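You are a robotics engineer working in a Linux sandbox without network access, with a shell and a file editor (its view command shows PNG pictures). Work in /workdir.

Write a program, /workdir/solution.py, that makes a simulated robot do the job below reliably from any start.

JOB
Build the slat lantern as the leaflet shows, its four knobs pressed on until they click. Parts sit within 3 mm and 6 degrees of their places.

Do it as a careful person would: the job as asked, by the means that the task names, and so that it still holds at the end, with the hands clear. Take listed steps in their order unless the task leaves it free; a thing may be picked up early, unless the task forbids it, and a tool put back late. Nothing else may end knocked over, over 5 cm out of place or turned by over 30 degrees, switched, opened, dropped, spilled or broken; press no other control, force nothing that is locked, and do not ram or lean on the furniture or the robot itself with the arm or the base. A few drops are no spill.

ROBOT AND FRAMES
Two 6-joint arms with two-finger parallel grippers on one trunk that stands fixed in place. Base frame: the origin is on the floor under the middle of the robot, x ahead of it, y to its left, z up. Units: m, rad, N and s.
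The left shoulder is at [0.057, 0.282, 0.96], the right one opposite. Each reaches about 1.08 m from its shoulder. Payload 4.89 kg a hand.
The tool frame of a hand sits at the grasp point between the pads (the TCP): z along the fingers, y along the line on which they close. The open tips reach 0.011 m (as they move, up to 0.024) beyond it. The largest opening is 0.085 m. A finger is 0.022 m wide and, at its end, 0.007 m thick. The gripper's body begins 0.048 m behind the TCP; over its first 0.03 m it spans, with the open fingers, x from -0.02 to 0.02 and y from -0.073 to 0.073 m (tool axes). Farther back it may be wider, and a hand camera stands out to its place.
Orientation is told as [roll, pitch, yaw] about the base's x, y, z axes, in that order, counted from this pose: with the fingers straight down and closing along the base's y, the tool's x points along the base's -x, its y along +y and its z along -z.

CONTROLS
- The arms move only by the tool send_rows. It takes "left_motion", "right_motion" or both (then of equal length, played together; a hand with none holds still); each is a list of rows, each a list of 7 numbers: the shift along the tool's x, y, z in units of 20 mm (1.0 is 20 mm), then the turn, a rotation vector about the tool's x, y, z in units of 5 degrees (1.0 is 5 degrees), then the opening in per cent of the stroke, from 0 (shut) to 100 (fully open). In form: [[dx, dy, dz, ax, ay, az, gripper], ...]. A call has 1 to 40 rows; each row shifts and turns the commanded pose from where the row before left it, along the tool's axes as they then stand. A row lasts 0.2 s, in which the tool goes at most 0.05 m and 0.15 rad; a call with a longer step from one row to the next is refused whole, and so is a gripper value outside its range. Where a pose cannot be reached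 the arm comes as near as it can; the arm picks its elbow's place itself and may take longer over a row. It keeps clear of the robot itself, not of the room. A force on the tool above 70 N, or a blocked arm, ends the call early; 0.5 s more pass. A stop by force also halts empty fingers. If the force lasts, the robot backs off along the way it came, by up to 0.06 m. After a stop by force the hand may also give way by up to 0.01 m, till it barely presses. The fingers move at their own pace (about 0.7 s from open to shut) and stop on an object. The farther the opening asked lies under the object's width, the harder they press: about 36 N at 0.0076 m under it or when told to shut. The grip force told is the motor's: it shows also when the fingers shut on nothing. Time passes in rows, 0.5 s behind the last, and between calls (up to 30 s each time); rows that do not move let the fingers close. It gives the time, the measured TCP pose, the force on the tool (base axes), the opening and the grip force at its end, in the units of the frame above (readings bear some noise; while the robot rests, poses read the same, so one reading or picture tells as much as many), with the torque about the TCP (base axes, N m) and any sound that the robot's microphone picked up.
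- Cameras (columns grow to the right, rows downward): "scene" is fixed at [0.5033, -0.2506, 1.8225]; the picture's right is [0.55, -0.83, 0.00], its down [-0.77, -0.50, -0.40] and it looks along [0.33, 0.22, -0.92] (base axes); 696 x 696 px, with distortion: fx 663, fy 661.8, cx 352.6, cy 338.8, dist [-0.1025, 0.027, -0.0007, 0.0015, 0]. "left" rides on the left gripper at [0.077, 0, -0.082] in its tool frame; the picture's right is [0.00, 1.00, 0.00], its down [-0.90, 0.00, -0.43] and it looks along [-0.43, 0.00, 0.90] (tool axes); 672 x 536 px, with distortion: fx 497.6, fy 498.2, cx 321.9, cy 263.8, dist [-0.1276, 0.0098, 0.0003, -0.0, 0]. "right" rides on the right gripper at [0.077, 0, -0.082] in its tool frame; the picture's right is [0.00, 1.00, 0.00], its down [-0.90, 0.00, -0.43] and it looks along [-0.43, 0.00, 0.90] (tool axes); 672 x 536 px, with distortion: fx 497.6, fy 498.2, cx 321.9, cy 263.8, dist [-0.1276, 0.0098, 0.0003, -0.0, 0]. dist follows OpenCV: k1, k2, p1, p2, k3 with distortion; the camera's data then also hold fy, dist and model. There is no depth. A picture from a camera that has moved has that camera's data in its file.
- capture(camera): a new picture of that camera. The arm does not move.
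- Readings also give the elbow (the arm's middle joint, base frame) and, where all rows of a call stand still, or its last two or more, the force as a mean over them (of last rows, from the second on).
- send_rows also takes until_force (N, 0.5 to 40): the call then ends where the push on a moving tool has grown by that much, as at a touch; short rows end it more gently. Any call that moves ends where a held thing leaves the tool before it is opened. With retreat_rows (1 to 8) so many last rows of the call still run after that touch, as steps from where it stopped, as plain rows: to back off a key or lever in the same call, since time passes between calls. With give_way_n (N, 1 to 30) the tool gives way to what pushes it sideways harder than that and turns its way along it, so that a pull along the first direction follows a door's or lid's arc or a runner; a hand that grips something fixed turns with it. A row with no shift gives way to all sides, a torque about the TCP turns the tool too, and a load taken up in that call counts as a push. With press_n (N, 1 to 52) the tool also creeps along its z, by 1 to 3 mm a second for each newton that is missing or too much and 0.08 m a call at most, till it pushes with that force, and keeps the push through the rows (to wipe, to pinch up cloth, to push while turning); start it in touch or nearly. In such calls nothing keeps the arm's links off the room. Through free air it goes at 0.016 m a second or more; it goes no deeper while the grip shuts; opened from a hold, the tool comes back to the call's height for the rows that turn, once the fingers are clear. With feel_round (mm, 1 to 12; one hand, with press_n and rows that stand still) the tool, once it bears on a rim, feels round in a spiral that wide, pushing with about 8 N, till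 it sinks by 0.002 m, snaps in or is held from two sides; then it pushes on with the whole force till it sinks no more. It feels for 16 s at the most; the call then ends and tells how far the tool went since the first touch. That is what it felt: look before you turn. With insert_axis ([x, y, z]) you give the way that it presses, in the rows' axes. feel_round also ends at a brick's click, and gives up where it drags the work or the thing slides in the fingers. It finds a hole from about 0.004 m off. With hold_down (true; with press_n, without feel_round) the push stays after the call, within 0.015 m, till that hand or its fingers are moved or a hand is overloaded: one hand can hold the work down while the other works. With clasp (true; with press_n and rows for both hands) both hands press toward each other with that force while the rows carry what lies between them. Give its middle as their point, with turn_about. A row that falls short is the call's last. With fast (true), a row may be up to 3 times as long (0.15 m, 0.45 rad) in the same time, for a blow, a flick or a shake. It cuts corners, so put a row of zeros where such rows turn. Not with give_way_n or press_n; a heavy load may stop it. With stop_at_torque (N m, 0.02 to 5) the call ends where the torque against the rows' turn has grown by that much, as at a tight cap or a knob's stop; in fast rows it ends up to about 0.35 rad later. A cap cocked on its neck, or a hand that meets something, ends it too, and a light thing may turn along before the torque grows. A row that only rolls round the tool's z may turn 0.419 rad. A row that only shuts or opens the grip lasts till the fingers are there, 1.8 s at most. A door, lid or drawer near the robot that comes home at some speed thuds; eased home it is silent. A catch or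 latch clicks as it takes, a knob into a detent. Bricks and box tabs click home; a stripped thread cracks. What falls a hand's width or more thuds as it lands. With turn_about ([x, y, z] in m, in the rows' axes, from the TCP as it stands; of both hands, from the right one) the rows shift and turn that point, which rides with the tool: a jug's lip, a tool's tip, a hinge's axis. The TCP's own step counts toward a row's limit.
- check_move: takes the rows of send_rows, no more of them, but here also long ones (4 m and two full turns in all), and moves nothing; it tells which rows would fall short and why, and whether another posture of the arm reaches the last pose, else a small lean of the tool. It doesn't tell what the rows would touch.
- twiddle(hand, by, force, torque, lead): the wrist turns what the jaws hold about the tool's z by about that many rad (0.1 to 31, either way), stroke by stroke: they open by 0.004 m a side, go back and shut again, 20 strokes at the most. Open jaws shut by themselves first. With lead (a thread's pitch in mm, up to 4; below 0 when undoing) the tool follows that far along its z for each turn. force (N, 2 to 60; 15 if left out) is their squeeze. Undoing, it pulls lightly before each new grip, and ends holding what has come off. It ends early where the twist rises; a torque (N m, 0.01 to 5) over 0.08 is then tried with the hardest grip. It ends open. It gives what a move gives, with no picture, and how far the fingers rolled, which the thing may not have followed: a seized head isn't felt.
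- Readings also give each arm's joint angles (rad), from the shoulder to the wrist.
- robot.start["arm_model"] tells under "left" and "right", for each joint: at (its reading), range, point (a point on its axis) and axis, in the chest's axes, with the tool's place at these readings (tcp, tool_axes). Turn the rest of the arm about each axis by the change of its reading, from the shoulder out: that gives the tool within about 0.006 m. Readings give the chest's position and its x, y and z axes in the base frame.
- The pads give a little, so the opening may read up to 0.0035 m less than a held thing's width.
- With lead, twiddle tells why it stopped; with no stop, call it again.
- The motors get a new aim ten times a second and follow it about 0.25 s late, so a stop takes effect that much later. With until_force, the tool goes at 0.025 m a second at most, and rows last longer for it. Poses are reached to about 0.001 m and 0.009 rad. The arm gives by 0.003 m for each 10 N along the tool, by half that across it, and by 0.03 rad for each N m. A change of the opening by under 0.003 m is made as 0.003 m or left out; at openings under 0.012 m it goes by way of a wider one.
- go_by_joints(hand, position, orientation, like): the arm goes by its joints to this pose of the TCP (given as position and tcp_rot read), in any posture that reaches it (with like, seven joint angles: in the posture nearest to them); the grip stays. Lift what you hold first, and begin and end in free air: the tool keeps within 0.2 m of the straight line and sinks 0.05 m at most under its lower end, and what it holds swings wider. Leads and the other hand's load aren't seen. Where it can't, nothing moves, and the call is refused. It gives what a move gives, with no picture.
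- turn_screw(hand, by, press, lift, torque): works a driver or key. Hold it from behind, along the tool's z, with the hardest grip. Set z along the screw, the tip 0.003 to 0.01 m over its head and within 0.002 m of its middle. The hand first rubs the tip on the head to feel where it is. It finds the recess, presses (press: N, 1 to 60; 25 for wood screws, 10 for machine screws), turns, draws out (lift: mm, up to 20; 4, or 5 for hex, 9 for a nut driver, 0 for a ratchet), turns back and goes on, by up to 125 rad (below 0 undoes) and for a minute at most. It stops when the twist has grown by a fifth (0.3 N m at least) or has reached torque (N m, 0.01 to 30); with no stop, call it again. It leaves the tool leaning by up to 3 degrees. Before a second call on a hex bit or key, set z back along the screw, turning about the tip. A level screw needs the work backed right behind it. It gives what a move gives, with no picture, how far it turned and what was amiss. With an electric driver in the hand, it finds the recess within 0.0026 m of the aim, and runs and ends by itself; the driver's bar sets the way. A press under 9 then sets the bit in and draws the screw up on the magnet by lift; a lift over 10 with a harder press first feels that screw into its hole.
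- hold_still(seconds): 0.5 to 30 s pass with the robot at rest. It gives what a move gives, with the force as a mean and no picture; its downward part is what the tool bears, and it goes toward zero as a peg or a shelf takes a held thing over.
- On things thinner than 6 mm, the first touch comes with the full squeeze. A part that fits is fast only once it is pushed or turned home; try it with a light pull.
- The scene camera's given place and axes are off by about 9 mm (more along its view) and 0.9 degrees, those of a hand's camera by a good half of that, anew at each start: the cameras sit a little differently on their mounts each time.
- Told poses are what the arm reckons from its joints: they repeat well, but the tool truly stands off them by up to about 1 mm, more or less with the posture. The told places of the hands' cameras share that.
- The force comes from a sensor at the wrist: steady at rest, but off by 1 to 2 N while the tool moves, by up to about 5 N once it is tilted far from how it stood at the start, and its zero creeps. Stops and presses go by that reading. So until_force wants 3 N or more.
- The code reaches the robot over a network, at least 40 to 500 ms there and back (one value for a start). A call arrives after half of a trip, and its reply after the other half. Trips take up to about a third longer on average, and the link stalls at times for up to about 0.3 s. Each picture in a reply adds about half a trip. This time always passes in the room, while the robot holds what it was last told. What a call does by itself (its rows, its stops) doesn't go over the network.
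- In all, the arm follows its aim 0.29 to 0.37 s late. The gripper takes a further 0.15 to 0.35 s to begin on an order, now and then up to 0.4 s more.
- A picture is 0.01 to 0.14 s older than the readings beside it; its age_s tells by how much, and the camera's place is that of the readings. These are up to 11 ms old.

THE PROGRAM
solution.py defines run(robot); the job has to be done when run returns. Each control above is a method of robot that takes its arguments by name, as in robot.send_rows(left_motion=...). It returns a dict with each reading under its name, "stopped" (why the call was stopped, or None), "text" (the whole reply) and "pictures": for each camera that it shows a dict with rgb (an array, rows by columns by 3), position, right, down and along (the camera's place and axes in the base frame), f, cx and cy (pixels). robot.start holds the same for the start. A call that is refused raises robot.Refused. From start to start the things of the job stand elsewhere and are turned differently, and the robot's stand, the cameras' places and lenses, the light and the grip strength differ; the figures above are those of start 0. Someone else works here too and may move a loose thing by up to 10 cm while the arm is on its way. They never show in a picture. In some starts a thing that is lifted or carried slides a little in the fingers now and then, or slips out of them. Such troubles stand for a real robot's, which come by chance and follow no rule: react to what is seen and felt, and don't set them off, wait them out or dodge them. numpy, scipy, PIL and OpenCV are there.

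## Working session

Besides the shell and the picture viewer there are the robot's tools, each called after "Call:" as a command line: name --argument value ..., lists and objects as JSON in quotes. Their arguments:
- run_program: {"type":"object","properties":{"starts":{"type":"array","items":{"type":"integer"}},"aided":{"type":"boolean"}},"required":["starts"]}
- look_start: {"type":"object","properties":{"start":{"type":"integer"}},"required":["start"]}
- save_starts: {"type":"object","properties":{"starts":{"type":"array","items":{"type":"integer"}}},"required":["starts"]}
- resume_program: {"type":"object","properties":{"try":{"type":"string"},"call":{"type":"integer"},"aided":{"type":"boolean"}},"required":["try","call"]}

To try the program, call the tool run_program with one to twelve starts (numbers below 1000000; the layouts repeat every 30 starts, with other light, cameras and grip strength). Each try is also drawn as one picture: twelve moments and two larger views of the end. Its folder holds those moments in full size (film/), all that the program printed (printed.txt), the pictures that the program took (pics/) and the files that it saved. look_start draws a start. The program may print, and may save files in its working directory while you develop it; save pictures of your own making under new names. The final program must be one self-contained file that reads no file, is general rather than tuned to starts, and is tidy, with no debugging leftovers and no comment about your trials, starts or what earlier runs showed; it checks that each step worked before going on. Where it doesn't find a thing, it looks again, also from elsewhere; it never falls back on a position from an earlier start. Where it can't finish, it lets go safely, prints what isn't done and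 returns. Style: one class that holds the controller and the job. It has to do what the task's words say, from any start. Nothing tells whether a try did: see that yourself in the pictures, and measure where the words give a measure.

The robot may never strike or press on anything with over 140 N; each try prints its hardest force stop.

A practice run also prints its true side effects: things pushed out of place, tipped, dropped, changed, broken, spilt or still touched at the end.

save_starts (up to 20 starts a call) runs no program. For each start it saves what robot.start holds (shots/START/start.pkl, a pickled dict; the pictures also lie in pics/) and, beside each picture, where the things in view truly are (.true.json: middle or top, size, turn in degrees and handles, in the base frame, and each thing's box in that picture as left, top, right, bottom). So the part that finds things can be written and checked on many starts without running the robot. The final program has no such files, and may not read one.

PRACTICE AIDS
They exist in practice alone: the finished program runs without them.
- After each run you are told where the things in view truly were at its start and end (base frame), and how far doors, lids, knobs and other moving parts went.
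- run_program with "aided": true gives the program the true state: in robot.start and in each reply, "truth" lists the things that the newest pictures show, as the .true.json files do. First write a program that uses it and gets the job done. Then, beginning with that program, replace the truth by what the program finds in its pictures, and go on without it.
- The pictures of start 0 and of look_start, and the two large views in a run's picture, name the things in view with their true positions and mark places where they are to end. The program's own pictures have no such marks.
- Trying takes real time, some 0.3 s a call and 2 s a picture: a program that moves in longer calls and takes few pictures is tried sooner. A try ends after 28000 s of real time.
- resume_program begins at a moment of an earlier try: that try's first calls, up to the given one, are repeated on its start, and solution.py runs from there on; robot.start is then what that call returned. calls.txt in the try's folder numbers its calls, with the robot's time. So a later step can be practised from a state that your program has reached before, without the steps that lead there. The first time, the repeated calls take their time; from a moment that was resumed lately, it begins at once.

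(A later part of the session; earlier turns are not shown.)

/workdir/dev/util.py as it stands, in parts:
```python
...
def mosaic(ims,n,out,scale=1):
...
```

```bash
cd /workdir; ls; ls dev; wc -l dev/*.py; cat dev/p1_geometry.py dev/p2_parts.py dev/p3_vision.py
```

```text
dev
pics
runs
shots
solution.py
start0
tmp
dv.py
ex1.py
ex2.py
ex3.py
ex4.py
ex_lib.py
ortho.py
p1_geometry.py
p2_parts.py
p3_vision.py
t1.py
t2.py
t_ik.py
util.py
   26 dev/dv.py
   19 dev/ex1.py
   53 dev/ex2.py
   38 dev/ex3.py
   28 dev/ex4.py
   64 dev/ex_lib.py
   18 dev/ortho.py
  200 dev/p1_geometry.py
   31 dev/p2_parts.py
  167 dev/p3_vision.py
   18 dev/t1.py
   20 dev/t2.py
    9 dev/t_ik.py
   27 dev/util.py
  718 total
"""Builds the slat lantern with two arms, guided by the hand cameras and by touch."""
import itertools
from types import SimpleNamespace as Record

import cv2
import numpy as np
from scipy.spatial.transform import Rotation

MM = 0.001
DEG = np.pi / 180
X, Y, Z = np.eye(3)


# ---------------------------------------------------------------- poses (4 x 4 matrices)

def shift(x=0.0, y=0.0, z=0.0):
    pose = np.eye(4)
    pose[:3, 3] = x, y, z
    return pose


def turn(axis, angle):
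    pose = np.eye(4)
    pose[:3, :3] = cv2.Rodrigues(np.asarray(axis, float) * angle)[0]
    return pose


def screw(twist):
    """The pose of a shift (first three numbers) and a rotation vector (last three)."""
    return shift(*twist[:3]) @ turn(twist[3:], 1.0)


def twist_of(pose):
    return np.r_[pose[:3, 3], Rotation.from_matrix(pose[:3, :3]).as_rotvec()]


def inv(pose):
    out = np.eye(4)
    out[:3, :3] = pose[:3, :3].T
    out[:3, 3] = -pose[:3, :3].T @ pose[:3, 3]
    return out


def apply(pose, points):
    return np.asarray(points) @ pose[:3, :3].T + pose[:3, 3]


def spot(pose):
    return pose[:3, 3].copy()


def moved_to(pose, point):
    out = pose.copy()
    out[:3, 3] = point
    return out


def raised(pose, height):
    return shift(z=height) @ pose


def heading(pose):
    return np.arctan2(pose[1, 0], pose[0, 0])


def lean(pose):
    return np.arccos(np.clip(abs(pose[2, 2]), 0, 1))


def angle_between(a, b):
    return np.arccos(np.clip((np.sum(a[:3, :3] * b[:3, :3]) - 1) / 2, -1, 1))


def norm(v):
    return np.linalg.norm(v, axis=-1)


def unit(v):
    return v / np.maximum(norm(v), 1e-12)[..., None]


# ---------------------------------------------------------------- shapes
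# A shape has solids (boxes and cylinders, for hiding and for clearance), edges (points with
# tangents) and lathes (round surfaces, whose outline depends on the place of the eye).

def box(x, y, z, paint=None):
    lo, hi = np.array([x, y, z], float).T * MM
    return Record(pose=shift(*(lo + hi) / 2), half=(hi - lo) / 2, round=False, paint=paint)


def rod(radius, z, paint=None, pose=np.eye(4)):
    half = np.array([radius, radius, (z[1] - z[0]) / 2]) * MM
    return Record(pose=pose @ shift(z=(z[0] + z[1]) / 2 * MM), half=half, round=True, paint=paint)


def line(a, b, step=4.0, weight=1.0, trim=0.8):
    """Edge samples [point, tangent, weight] between two points given in mm."""
    a, b = np.array(a, float), np.array(b, float)
    length = norm(b - a)
    count = max(2, int(round(length / step)))
    along = trim + (np.arange(count) + 0.5) / count * (length - 2 * trim)
    tangent = (b - a) / length
    return np.c_[(a + along[:, None] * tangent) * MM, np.tile(tangent, (count, 1)), np.full(count, weight)]


def loop(corners, z, **options):
    return np.vstack([line((*a, z), (*b, z), **options) for a, b in zip(corners, np.roll(corners, -1, 0))])


def rectangle(half_x, half_y, x=0.0, y=0.0):
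    return np.array([(-1, -1), (1, -1), (1, 1), (-1, 1)]) * (half_x, half_y) + (x, y)


def prism(corners, z, foot=0.3, **options):
    """The edges of an upright prism; those of its foot lie in shadow and count less."""
    uprights = [line((*c, z[0]), (*c, z[1]), **options) for c in corners]
    return np.vstack([loop(corners, z[1], **options), loop(corners, z[0], **{**options, "weight": foot}), *uprights])


def circle(radius, z, x=0.0, y=0.0, count=40, weight=1.0, pose=np.eye(4)):
    a = (np.arange(count) + 0.5) * 2 * np.pi / count
    points = np.c_[x + radius * np.cos(a), y + radius * np.sin(a), np.full(count, z)] * MM
    return np.c_[apply(pose, points), np.c_[-np.sin(a), np.cos(a), 0 * a] @ pose[:3, :3].T, np.full(count, weight)]


def lathe(profile, step=2.0, pose=np.eye(4)):
    """A round surface from its profile, a list of (radius, height) in mm."""
    samples = np.vstack([line((a[0], 0, a[1]), (b[0], 0, b[1]), step, trim=0) for a, b in zip(profile, profile[1:])])
    return Record(pose=pose, r=samples[:, 0], z=samples[:, 2], dr=samples[:, 3], dz=samples[:, 5])


def shape(solids, edges, lathes=(), **more):
    return Record(solids=pack(solids), paints=[s.paint for s in solids], edges=np.vstack(edges), lathes=lathes, **more)


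def pack(solids):
    return Record(pose=np.array([s.pose for s in solids]).reshape(-1, 4, 4),
                  half=np.array([s.half for s in solids]).reshape(-1, 3),
                  round=np.array([s.round for s in solids], bool))


def solids_of(things):
    """The solids of these things, in the frame that their poses are given in."""
    if not things:
        return pack([])
    return Record(pose=np.concatenate([t.pose @ t.shape.solids.pose for t in things]),
                  half=np.concatenate([t.shape.solids.half for t in things]),
                  round=np.concatenate([t.shape.solids.round for t in things]))


def local_points(solids, points):
    """Points in the frame of each solid: an array of solids by points by 3."""
    return (points[None] - solids.pose[:, None, :3, 3]) @ solids.pose[:, :3, :3]


def distances(solids, points):
    """Signed distances, solids by points."""
    p = np.abs(local_points(solids, points))
    q = p - solids.half[:, None]
    q[solids.round, :, 0] = norm(p[solids.round, :, :2]) - solids.half[solids.round, None, 0]
    q[solids.round, :, 1] = -1
    return norm(np.maximum(q, 0)) + np.minimum(q.max(-1), 0)


def hidden(solids, eye, points, grow):
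    """Which points the solids, grown by so much, hide from the eye."""
    if not len(solids.half) or not len(points):
        return np.zeros(len(points), bool)
    start = local_points(solids, eye[None])
    ray = local_points(solids, points) - start
    ray[np.abs(ray) < 1e-9] = 1e-9
    half = solids.half[:, None] + grow
    a, b = (-half - start) / ray, (half - start) / ray
    enter, leave = np.minimum(a, b).max(-1), np.maximum(a, b).min(-1)
    r = solids.round
    if r.any():
        s, d = start[r, :, :2], ray[r, :, :2]
        dd, sd = (d * d).sum(-1), (s * d).sum(-1)
        square = sd * sd - dd * ((s * s).sum(-1) - half[r, :, 0] ** 2)
        root = np.sqrt(np.maximum(square, 0))
        enter[r] = np.maximum(enter[r], np.where(square > 0, (-sd - root) / dd, np.inf))
        leave[r] = np.minimum(leave[r], (-sd + root) / dd)
    return ((enter < leave) & (leave > 0) & (enter < 1 - (max(grow, 0) * 3) / norm(points - eye))).any(0)


def outline(form, eye):
    """The edge samples of a shape that can be seen from an eye given in its frame."""
    rows = [form.edges]
    for surface in form.lathes:
        e = apply(inv(surface.pose), eye)
        cosine = (surface.r + (e[2] - surface.z) * surface.dr / surface.dz) / max(norm(e[:2]), 1e-9)
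        ok = np.abs(cosine) < 1
        r, z, dr, dz = surface.r[ok], surface.z[ok], surface.dr[ok], surface.dz[ok]
        for side in (-1, 1):
            a = np.arctan2(e[1], e[0]) + side * np.arccos(cosine[ok])
            points = np.c_[r * np.cos(a), r * np.sin(a), z]
            tangents = unit(np.cross(np.c_[dz * np.cos(a), dz * np.sin(a), -dr], points - e))
            rows.append(np.c_[apply(surface.pose, points), tangents @ surface.pose[:3, :3].T, np.ones(len(r))])
    rows = np.vstack(rows)
    return rows[~hidden(form.solids, eye, rows[:, :3], -0.15 * MM)]


# ---------------------------------------------------------------- the parts (sizes in mm)
DIM = dict(base=75, base_h=28, pitch=55, socket=6.6, recess=27, 
           pad_x=11, pad_r=5, pad_len=37.5, pad_skin=1.25, pad_t=7.5, pad_gap=0.0, tip0=24.3, tipk=1.0, link=57., tipc=0.0)
CORNERS = rectangle(1, 1)

def base_shape():
    D=DIM
    return shape([box((-75, 75), (-75, 75), (0, 28), "walnut")],
                 [prism(rectangle(D['base'], D['base']), (0, D['base_h']), step=6), circle(D['recess'], D['base_h'], weight=0.5),
                  *[loop(rectangle(D['socket'], D['socket'], *c), D['base_h'], step=1.5, weight=2) for c in CORNERS * D['pitch']]])

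def tip_reach(width):
    D=DIM
    return D['tip0'] - D['tipk']*(D['link'] - np.sqrt(D['link']**2 - (width/2 - D['tipc'])**2))

def pads_shape(width):
    D=DIM
    tip = tip_reach(width); back = tip - D['pad_len']; x=D['pad_x']; r=D['pad_r']
    solids, edges = [], []
    for side in (-1, 1):
        face, skin, outer = side * (width / 2 + D['pad_gap'] + np.array([0, D['pad_skin'], D['pad_t']]))
        solids.append(box((-x, x), sorted((face, outer)), (back, tip-r)))
        bend = tip - r + r * np.cos(0.73), x - r + r * np.sin(0.73)
        edges += [line((x, skin, back+5), (x, skin, tip-r), 1), line((x, outer, back+8), (x, outer, tip-r), 1),
                  line((bend[1], face, bend[0]), (bend[1], outer, bend[0]), 0.5),
                  line((-x, face, back), (-x, face, tip-r), 1),
                  line((-x+r, face, tip), (x-r, face, tip), 1),
                  line((-x, face, back), (-x, skin+side*1.5, back), 0.5,trim=0.5)]
    return shape(solids, edges)


# ---------------------------------------------------------------- pictures

def project(view, points):
    """Pixels of points given in the camera's frame."""
    depth = np.maximum(points[..., 2], 1e-3)
    x, y = points[..., 0] / depth, points[..., 1] / depth
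    k1, k2, p1, p2, k3 = view.dist
    r2 = np.minimum(x * x + y * y, 1.5)
    gain = 1 + r2 * (k1 + r2 * (k2 + r2 * k3))
    u = x * gain + 2 * p1 * x * y + p2 * (r2 + 2 * x * x)
    v = y * gain + p1 * (r2 + 2 * y * y) + 2 * p2 * x * y
    return np.stack([u, v], -1) * view.focal + view.centre


def camera_of(view):
    return view.tool @ view.mount.pose


def pixels_of(view, points):
    return project(view, apply(inv(camera_of(view)), points))


def in_picture(view, pixels, border):
    return ((pixels > border) & (pixels < np.array(view.image.shape[1::-1]) - 1 - border)).all(-1)


def sample(image, pixels):
    flat = pixels.reshape(-1, pixels.shape[-2], 2).astype(np.float32)
    out = cv2.remap(image, flat[..., 0], flat[..., 1], cv2.INTER_LINEAR, borderMode=cv2.BORDER_REPLICATE)
    return out.reshape(pixels.shape[:-1] + image.shape[2:])


def seen_edges(view, thing, others):
    """The edge samples of a thing that this view should show, with their pixels and normals."""
    camera = camera_of(view)
    rows = outline(thing.shape, apply(inv(thing.pose), spot(camera)))
    to_camera = inv(camera) @ thing.pose
    pixels = project(view, apply(to_camera, rows[:, :3]))
    along = project(view, apply(to_camera, rows[:, :3] + rows[:, 3:6] * MM)) - pixels
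    scale = view.focal[0] * MM / np.maximum(apply(to_camera, rows[:, :3])[:, 2], 1e-3)
    ok = in_picture(view, pixels, 5) & (norm(along) > 0.2 * scale)
    blockers = solids_of([t for t in [*others, *view.carried] if t is not thing and t.shape is not thing.rider])
    ok[ok] = ~hidden(blockers, spot(camera), apply(thing.pose, rows[ok, :3]), 0.6 * MM)
    along = unit(along[ok])
    return Record(view=view, points=rows[ok, :3], weight=rows[ok, 6] * np.minimum(1, norm(along) * 2),
                  pixels=pixels[ok], normals=np.c_[-along[:, 1], along[:, 0]])


def match_edges(edges, span):
    """Finds for each sample the picture's edge within span pixels along its normal."""
    steps = np.arange(-np.ceil(span) - 1.5, np.ceil(span) + 1.6, 0.5)
    along = np.c_[edges.normals[:, 1], -edges.normals[:, 0]]
    grid = edges.pixels[:, None] + steps[None, :, None] * edges.normals[:, None]
    profile = sum(sample(edges.view.image, grid + k * along[:, None]) for k in (-1.5, -0.5, 0.5, 1.5)) / 4
    slope = norm(profile[:, 3:] - profile[:, :-3]) / 1.5
    slope = (slope[:, 1:] + slope[:, :-1]) / 2
    offsets = steps[2:-2]
    middle = slope[:, 1:-1]
    peak = (middle >= slope[:, :-2]) & (middle > slope[:, 2:])
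    merit = peak * np.sqrt(middle) * np.exp(-0.5 * (offsets[1:-1] / (0.8 * span)) ** 2)
    best = merit.argmax(1)
    index = np.arange(len(best))
    a, b, c = slope[index, best], slope[index, best + 1], slope[index, best + 2]
    edges.offset = offsets[best + 1] + 0.25 * (c - a) / np.maximum(2 * b - a - c, 1e-6)
    edges.strength = np.where(merit.max(1) > 0, b, 0)
    edges.trust = np.clip((edges.strength - FAINT_EDGE) / (3 * FAINT_EDGE), 0, 1)
    edges.found = edges.pixels + edges.offset[:, None] * edges.normals


def fit(jobs, others=(), mount=None, spans=(5, 3, 2, 1.5)):
    """Moves things, and the camera on its mount if given, till their edges match the pictures.

    A job has a thing, its views, and the frame and spread (six numbers) in which it may move.
    Each job gets its support: the share of its edges that the pictures bear out.
    """
    size = 6 * len(jobs) + 6
    spread = np.concatenate([job.spread for job in jobs] + [mount.spread if mount else np.zeros(6)])
    free = spread > 0
    state = np.zeros(size)
    starts = [job.thing.pose for job in jobs]
    mount_start = mount.pose if mount else None
    for span in spans:
        matched = []
            for view in job.views:
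                edges = seen_edges(view, job.thing, others)
                if len(edges.points):
                    match_edges(edges, span)
                    matched.append((k, edges))
        for _ in range(3):
            normal = np.diag(1 / np.where(free, spread, 1) ** 2)
            pull = -normal @ state
            for k, edges in matched:
                job, view = jobs[k], edges.view
                to_camera = inv(camera_of(view))
                world = apply(job.thing.pose, edges.points)
                local = apply(to_camera, world)
                pixels = project(view, local)
                edges.miss = ((edges.found - pixels) * edges.normals).sum(1)
                slope = np.stack([((project(view, local + 1e-5 * axis) - pixels) * edges.normals).sum(1) / 1e-5
                                  for axis in (X, Y, Z)], 1)
                rows = np.zeros((len(local), size))
                in_frame = slope @ (to_camera @ job.frame)[:3, :3]
                rows[:, 6 * k:6 * k + 6] = np.c_[in_frame, np.cross(apply(inv(job.frame), world) - state[6 * k:6 * k + 3], in_frame)]
                if mount is view.mount:
                    rows[:, -6:] = -np.c_[slope, np.cross(local, slope)]
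                weight = edges.weight * edges.trust / (1 + (edges.miss / (0.25 * span)) ** 2) ** 2 / EDGE_NOISE ** 2
                normal += rows.T @ (rows * weight[:, None])
                pull += rows.T @ (weight * edges.miss)
            if free.any():
                state[free] += np.linalg.solve(normal[np.ix_(free, free)], pull[free])
                job.thing.pose = job.frame @ screw(state[6 * k:6 * k + 6]) @ inv(job.frame) @ starts[k]
            if mount:
                mount.pose = mount_start @ screw(state[-6:])
        job.edges = [edges for index, edges in matched if index == k]
        job.seen = sum(e.weight.sum() for e in job.edges)
        job.support = sum((e.weight * np.minimum(1, 3 * e.trust) * (np.abs(e.miss) < 1.0)).sum() for e in job.edges) / max(job.seen, 1e-6)
        job.change = state[6 * k:6 * k + 6]
    return jobs


def job_for(thing, views, spread, frame=None):
    """A fitting job; the spread is given in mm and degrees, about the thing's foot in the base's axes."""
    frame = shift(*spot(thing.pose)) if frame is None else frame
    return Record(thing=thing, views=views, frame=frame, spread=np.array(spread) * np.repeat([MM, DEG], 3))


def align(job, others=(), steps=None):
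    """Tries a grid of moves within the job's spread and keeps the one that lies best on edges."""
    edge_sets = [e for e in (seen_edges(view, job.thing, others) for view in job.views) if len(e.points)]
    if not edge_sets:
        return
    moves = []
    for edges in edge_sets:
        keep = slice(None, None, max(1, len(edges.points) * len(edge_sets) // 160))
        edges.points, edges.weight, edges.pixels, edges.normals = edges.points[keep], edges.weight[keep], edges.pixels[keep], edges.normals[keep]
        moves.append(np.stack([pixels_of(edges.view, apply(job.frame @ screw(0.01 * job.spread * axis) @ inv(job.frame) @ job.thing.pose, edges.points))
                               - edges.pixels for axis in np.eye(6)]) * 100)
    reach = np.max([np.percentile(norm(move), 80, axis=1) for move in moves], 0)
    counts = np.minimum(np.ceil(reach / 1.6), 14).astype(int)
    while np.prod(2 * counts + 1) > 12000:
        counts[counts.argmax()] -= 1
    grid = np.array(list(itertools.product(*[np.linspace(-1, 1, 2 * n + 1) if n else [0.0] for n in counts])))
    score = 0
    for edges, move in zip(edge_sets, moves):
        pixels = edges.pixels + np.tensordot(grid, move, 1)
        field = sample(edges.view.edges, pixels)
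        nx, ny = edges.normals.T
        across = np.sqrt(np.maximum(field[..., 0] * nx * nx + 2 * field[..., 1] * nx * ny + field[..., 2] * ny * ny, 0))
        score = score + (across / (across + 4 * FAINT_EDGE) * in_picture(edges.view, pixels, 1)) @ edges.weight
    best = grid[(score * (1 - 0.03 * (grid ** 2).mean(1))).argmax()]
    job.thing.pose = job.frame @ screw(best * job.spread) @ inv(job.frame) @ job.thing.pose


def edge_field(image):
    """The colour gradient's structure tensor (xx, xy, yy) at each pixel."""
    smooth = cv2.GaussianBlur(image, (0, 0), 1.0)
    gx, gy = cv2.Scharr(smooth, -1, 1, 0) / 32, cv2.Scharr(smooth, -1, 0, 1) / 32
    return np.dstack([(gx * gx).sum(2), (gx * gy).sum(2), (gy * gy).sum(2)])


FAINT_EDGE = 2.5     # grey levels a pixel
EDGE_NOISE = 1.0     # pixels; neighbouring samples err alike
```

```bash
cd /workdir; cat dev/dv.py dev/t2.py dev/ex_lib.py dev/util.py; ls runs
```

```text
import sys,os,glob,pickle,json,time
for f in ['p1_geometry','p2_parts','p3_vision']: exec(compile(open(f'/workdir/dev/{f}.py').read(),f,'exec'))
from util import mosaic,loadpic
np.set_printoptions(precision=2,suppress=True,linewidth=200)
NOM=shift(0.077,0,-0.082); NOM[:3,:3]=np.array([[0,1,0],[-0.9026,0,-0.4305],[-0.4305,0,0.9026]]).T
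NOM[:3,:3]=Rotation.from_matrix(NOM[:3,:3]).as_matrix()
def new_mount(): return Record(pose=NOM.copy(),spread=np.repeat([4*MM,0.5*DEG],3))
def campose(p):
    T=np.eye(4); T[:3,:3]=Rotation.from_matrix(np.column_stack([p['right'],p['down'],p['along']])).as_matrix(); T[:3,3]=p['position']; return T
def mkview(p,mount,tcp=None,gamma=1):
    tool=campose(p)@inv(NOM)
    if tcp is not None: tool[:3,3]=tcp
    img=p['rgb'].astype(np.float32)
    if gamma!=1: img=(img/255)**gamma*255
    img=cv2.GaussianBlur(img,(0,0),0.6)
    return Record(tool=tool,mount=mount,image=img,rgb=p['rgb'],edges=edge_field(img),dist=p['dist'],focal=np.array([p['f'],p['fy']]),centre=np.array([p['cx'],p['cy']]),carried=[])
def th(form,pose): return Record(shape=form,pose=pose,rider=None)
def draw(view,jobs,s=2,gam=1):
    im=cv2.resize((255*(view.rgb[:,:,::-1]/255.)**gam).astype(np.uint8),None,fx=s,fy=s,interpolation=cv2.INTER_CUBIC)
    for j in jobs:
        for e in j.edges:
            if e.view is view:
                px=pixels_of(view,apply(j.thing.pose,e.points))
                for q,m,t in zip(px,e.miss,e.trust):
                    cv2.circle(im,tuple(int(v) for v in np.round(((q+.5)*s-.5)*8)),8,(0,255,0) if abs(m)<1 and t>0.1 else (0,0,255),-1,cv2.LINE_AA,3)
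    return im
from dv import *
BT={0:(.777,-.062,-17),10:(.776,-.046,-118),24:(.768,-.028,5),1:(.755,.034,-106),9:(.776,-.038,140),14:(.81,-.059,-84)}
ims=[]
for st in BT:
    log=pickle.load(open(f'../runs/006_start{st}/log.pkl','rb'))
    for h in('left','right'):
      for usetcp in (0,1):
        m=new_mount()
        vs=[mkview(p,m,r[h+'_position'] if usetcp else None) for hh,tag,r,p in log if hh==h and tag=='base']
        b=th(base_shape(),shift(*BT[st][:2],0.74)@turn(Z,BT[st][2]*DEG))
        j=job_for(b,vs,(5,5,3,.3,.3,2))
        fit([j],mount=m,spans=(14,10,7,5,3,2,1.5,1.5))
        miss=np.concatenate([e.miss[(e.trust>.5)&(np.abs(e.miss)<1.5)] for e in j.edges])
        tw=twist_of(inv(NOM)@m.pose)
        print(st,h,usetcp,len(vs),'sup %.2f rms %.2f'%(j.support,miss.std()),'mount',(spot(m.pose)-spot(NOM))*1e3,tw[3:]/DEG,'base',j.change[:3]*1e3,j.change[3:]/DEG)
      if st==0: ims.append(draw(vs[0],[j]))
      if not usetcp or st==0:
        for hh,tag,r,p in log:
            if hh==h: T=campose(p)@inv(NOM); print('    ',np.array(r[h+'_position'])*1e3,heading(T)/DEG//1,(spot(T)-r[h+'_position'])*1e3)
mosaic(ims,2,'../tmp/a.png',0.75)
import numpy as np, time, pickle, json
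from scipy.spatial.transform import Rotation as Rot
R0=np.diag([-1.,1,-1])
def rpy2R(r): return Rot.from_euler('xyz',r).as_matrix()@R0
def Rz(a): return Rot.from_rotvec([0,0,a]).as_matrix()
def Ry(a): return Rot.from_rotvec([0,a,0]).as_matrix()
def Rx(a): return Rot.from_rotvec([a,0,0]).as_matrix()
D=np.pi/180
def tool(yaw=0,tilt=0,roll=0): return Rz(yaw*D)@Ry(-tilt*D)@Rx(roll*D)@R0
CAM=np.array([0.077,0,-0.082])
CAMR=np.array([[0,1,0],[-0.9026,0,-0.4305],[-0.4305,0,0.9026]]).T
class Ex:
    def __init__(s,robot):
        s.r=robot; s.last=robot.start; s.cmd={}; s.g={}
        for h in('left','right'):
            s.sync(h); s.g[h]=min(100,s.last[h+'_grip_width']/0.085*100)
    def pose(s,h): return np.array(s.last[h+'_position']),rpy2R(s.last[h+'_tcp_rot'])
    def sync(s,h): s.cmd[h]=s.pose(h)
    def rows(s,h,wps,g=None,step=0.04,rot=0.14):
        p,R=s.cmd[h]; rows=[]
        if g is not None: s.g[h]=g
        for P,Q in wps:
            P=np.array(P,float); Q=R if Q is None else Q
            rv=Rot.from_matrix(R.T@Q).as_rotvec()
            n=int(max(1,np.ceil(np.linalg.norm(P-p)/step),np.ceil(np.linalg.norm(rv)/rot)))
            dp=(P-p)/n; dR=Rot.from_rotvec(rv/n).as_matrix()
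            for i in range(n):
                rows.append([*map(float,R.T@dp/0.02),*map(float,rv/n/(5*D)),float(s.g[h])]); R=R@dR
            p=P
        s.cmd[h]=(p,R)
        return rows
    def send(s,h,rows,**kw):
        for i in range(0,len(rows),40):
            s.last=s.r.send_rows(**{h+'_motion':rows[i:i+40]},**kw)
            if s.last['stopped']:
                print('STOP',s.last['stopped']); s.sync(h); break
        return s.last
    def go(s,h,*wps,g=None,step=0.04,rot=0.14,still=0,**kw):
        for P,Q in wps:
            d,q7,pan=ik(h,P,s.cmd[h][1] if Q is None else Q)
            if d>0.808 or abs(q7)>2.95: print('UNREACHABLE',h,P,d,q7); return None
        rows=s.rows(h,wps,g,step,rot)+[[0,0,0,0,0,0,float(s.g[h])]]*still
        s.send(h,rows,**kw)
        p,R=s.pose(h)
        print(h,'t',s.last['t'],'at',p,'err mm',np.round((p-s.cmd[h][0])*1e3,1),np.round(Rot.from_matrix(R@s.cmd[h][1].T).as_rotvec()/D,2),'F',s.last[h+'_contact_force'],'T',s.last[h+'_wrist_torque'],'w',s.last[h+'_grip_width'],s.last[h+'_gripper_force'],[l for l in s.last['text'].split('\n') if not l.startswith(('left','right','chest','t:'))])
        if np.linalg.norm(p-s.cmd[h][0])>0.008: s.sync(h)
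        return s.last
    def view(s,X,dist,R,uv=(0,0)):
        d=R@CAMR@np.array([uv[0],uv[1],1.]); d/=np.linalg.norm(d)
        return np.array(X)-dist*d-R@CAM,R
    def grip(s,h,g):
        s.g[h]=g; s.send(h,[[0,0,0,0,0,0,float(g)]]); print('grip',g,'t',s.last['t'],s.last[h+'_grip_width'],s.last[h+'_gripper_force'],'F',s.last[h+'_contact_force'],'T',s.last[h+'_wrist_torque'],s.last[h+'_position'])
    def cap(s,c):
        return s.r.capture(camera=c)['pictures'][c]
def ik(h,p,R):
    m=np.array([1,1 if h=='right' else -1,1.])
    z=R[:,2]*m; x=R[:,0]*m
    rel=np.array(p)*m-0.242*z-np.array([0.06,-0.42,0.96])
    r=np.hypot(*rel[:2]); pan=np.arctan2(rel[1],rel[0])-np.arcsin(0.134/r)
    u=np.array([np.cos(pan),np.sin(pan),0]); n=np.array([-u[1],u[0],0])
    a=np.cross(z,n); a/=np.linalg.norm(a)
    w=rel-0.1*a; d=np.hypot(w@u,w[2])
    q7=np.arctan2(np.cross(-a,x)@z,-a@x)
    return d,q7,pan
import numpy as np, cv2, json, pickle, glob, os
def loadpic(path):
    path=path.replace('.png','').replace('.json','')
    d=json.load(open(path+'.json'))
    d={k:(np.array(v,float) if isinstance(v,list) else v) for k,v in d.items()}
    d['rgb']=cv2.imread(path+'.png')[:,:,::-1].copy()
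    return d
def Kd(p): return np.array([[p['f'],0,p['cx']],[0,p['fy'],p['cy']],[0,0,1.]]),np.array(p['dist'],float)
def Rc(p): return np.column_stack([p['right'],p['down'],p['along']])
def ray(p,uv):
    K,d=Kd(p); uv=np.array(uv,float).reshape(-1,1,2)
    n=cv2.undistortPointsIter(uv,K,d,None,None,(3,30,1e-9)).reshape(-1,2)
    return np.c_[n,np.ones(len(n))]@Rc(p).T
def onz(p,uv,z):
    r=ray(p,uv); o=np.array(p['position'])
    return o+r*((z-o[2])/r[:,2])[:,None]
def proj(p,X):
    K,d=Kd(p); c=(np.array(X,float).reshape(-1,3)-p['position'])@Rc(p)
    return cv2.projectPoints(c,np.zeros(3),np.zeros(3),K,d)[0].reshape(-1,2)
def mosaic(ims,n,out,scale=1):
    ims=[cv2.imread(i) if isinstance(i,str) else i for i in ims]
    h=max(i.shape[0] for i in ims); w=max(i.shape[1] for i in ims)
    rows=(len(ims)+n-1)//n
    M=np.zeros((rows*h,n*w,3),np.uint8)
    for k,i in enumerate(ims): M[k//n*h:k//n*h+i.shape[0],k%n*w:k%n*w+i.shape[1]]=i
    if scale!=1: M=cv2.resize(M,None,fx=scale,fy=scale,interpolation=cv2.INTER_AREA if scale<1 else cv2.INTER_CUBIC)
    cv2.imwrite(out,M)
003_start0
004_start0
005_start18
005_start2
006_start0
006_start1
006_start10
006_start14
006_start24
006_start9
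```

View /workdir/start0/pics/000_scene.png

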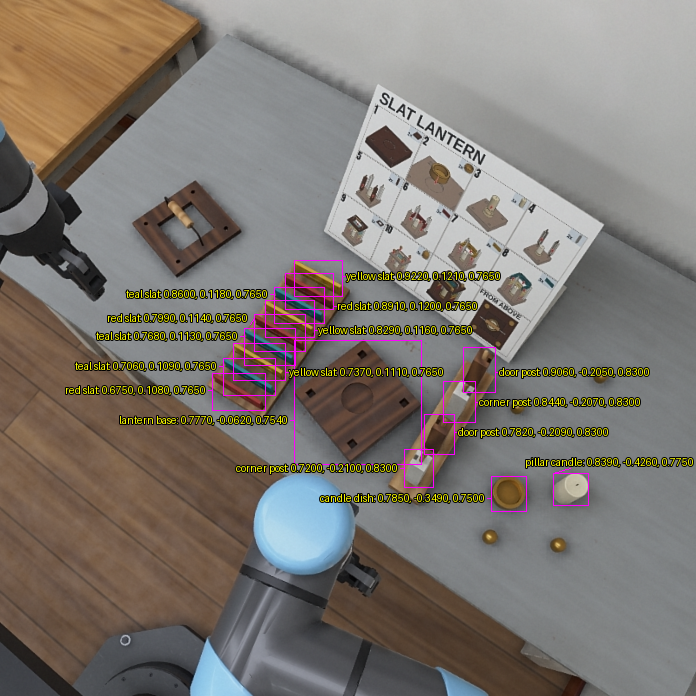

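```bash
cd /workdir/dev; python -c "
from util import *
log=pickle.load(open('../runs/006_start0/log.pkl','rb'))
ims=[p['rgb'][:,:,::-1] for h,t,r,p in log if t=='survey']
mosaic(ims,2,'../tmp/a.png')
ims=[p['rgb'][:,:,::-1] for h,t,r,p in log if t=='finger']
mosaic(ims,3,'../tmp/b.png',0.8)
print([(h,t) for h,t,r,p in log])
print(log[0][2]); print({k:v for k,v in log[0][3].items() if k!='rgb'})
"; cat ex4.py
```

```text
[('left', 'survey'), ('left', 'survey'), ('left', 'base'), ('left', 'base'), ('left', 'base'), ('left', 'base'), ('left', 'base'), ('left', 'base'), ('left', 'finger'), ('left', 'finger'), ('left', 'finger'), ('right', 'survey'), ('right', 'survey'), ('right', 'base'), ('right', 'base'), ('right', 'base'), ('right', 'base'), ('right', 'base'), ('right', 'base'), ('right', 'base'), ('right', 'finger'), ('right', 'finger'), ('right', 'finger')]
{'stopped': None, 't': 5.0, 'left_position': [0.6595, 0.4499, 1.1495], 'left_tcp_rot': [0.0, 0.0, 0.0], 'left_contact_force': [0.0, 0.0, 0.4], 'left_mean force': [-0.12, 0.59, 0.4], 'left_wrist_torque': [-0.01, 0.0, 0.02], 'left_grip_width': 0.0851, 'left_gripper_force': 0.1, 'left_joint angles': [-0.276, 0.222, 0.0, 1.306, 1.527, 1.571, -0.274], 'left_elbow': [0.1519, 0.439, 1.375], 'right_position': [0.6003, -0.3798, 1.1503], 'right_tcp_rot': [0.0, 0.0, 0.0], 'right_contact_force': [0.1, 0.4, -0.3], 'right_mean force': [0.22, 0.01, -0.13], 'right_wrist_torque': [-0.04, 0.02, 0.0], 'right_grip_width': 0.0851, 'right_gripper_force': 0.0, 'right_joint angles': [-0.176, 0.079, 0.0, 1.471, 1.55, 1.571, -0.176], 'right_elbow': [0.0941, -0.419, 1.384], "left joints allow a turn about the tool's z of": [2.793, -3.316], 'chest position': [-0.0001, 0.0002, 0.96], 'chest axes': [[1.0, 0.0, 0.0], [0.0, 1.0, -0.0001], [0.0, 0.0001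, 1.0]]}
{'position': array([0.5835, 0.4484, 1.2308]), 'right': array([-2.1e-03,  1.0e+00, -5.0e-04]), 'down': array([0.9025, 0.0021, 0.4305]), 'along': array([ 4.305e-01,  5.000e-04, -9.025e-01]), 'f': 497.6, 'cx': 321.9, 'cy': 263.8, 'fy': 498.2, 'dist': array([-0.1276,  0.0098,  0.0003, -0.    ,  0.    ]), 'model': 'radial', 'age_s': 0.044}
import io,contextlib
def run(robot):
    e=Ex(robot); T0=time.time()
    tr=robot.start['truth']
    B=[x for x in tr if x['name']=='lantern base'][0]; Bc=np.array(B['centre'][:2]+[0.768])
    log=[]
    def cap(h,tag):
        p=e.cap(h); log.append((h,tag,{k:v for k,v in e.last.items() if k not in('pictures','truth','text')},p))
    def look(h,X,dist,R,uv=(0,-0.12)):
        P,R=e.view(X,dist,R,uv)
        if P[2]<0.955 or ik(h,P,R)[0]>0.8: return
        if e.go(h,(P,R),still=2,step=0.048): cap(h,'base')
    with contextlib.redirect_stdout(io.StringIO()) as out:
        e.go('right',([0.6,-0.38,1.15],tool()),still=1)
        for h,s in(('left',-1),('right',1)):
            e.go(h,([0.66,0.45 if s<0 else -0.38,1.15],tool()),still=2); cap(h,'survey')
            e.go(h,([0.66,0.15 if s<0 else -0.12,1.15],tool()),still=2); cap(h,'survey')
            if FULL:
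              for yaw,tilt,dist,uv in[(0,0,.30,(0,-.15)),(0,0,.40,(-.3*s,0)),(0,0,.32,(.25*s,-.2)),(0,-15,.29,(0,0)),(20*s,25,.38,(0,-.1)),(90*s,0,.3,(0,-.1)),(-60*s,0,.3,(0,0)),(150*s,-20,.3,(0,-.15))]:
                look(h,Bc,dist,tool(yaw,tilt),uv)
              e.go(h,([0.7,-0.2*s,1.0],tool(75*s)))
            e.go(h,([0.8,0.5 if s<0 else -0.42,0.97],tool()),still=2); cap(h,'finger')
            for g in(60,20) if FULL else (20,):
                e.grip(h,g); cap(h,'finger')
            e.go(h,([0.6,-0.4*s,1.1],tool()),g=100)
    print([l for l in out.getvalue().split('\n') if 'STOP' in l or 'UNR' in l])
    pickle.dump(log,open('log.pkl','wb'))
    print('wall',T0%10000,time.time()-T0,e.last['t'],len(log))
```

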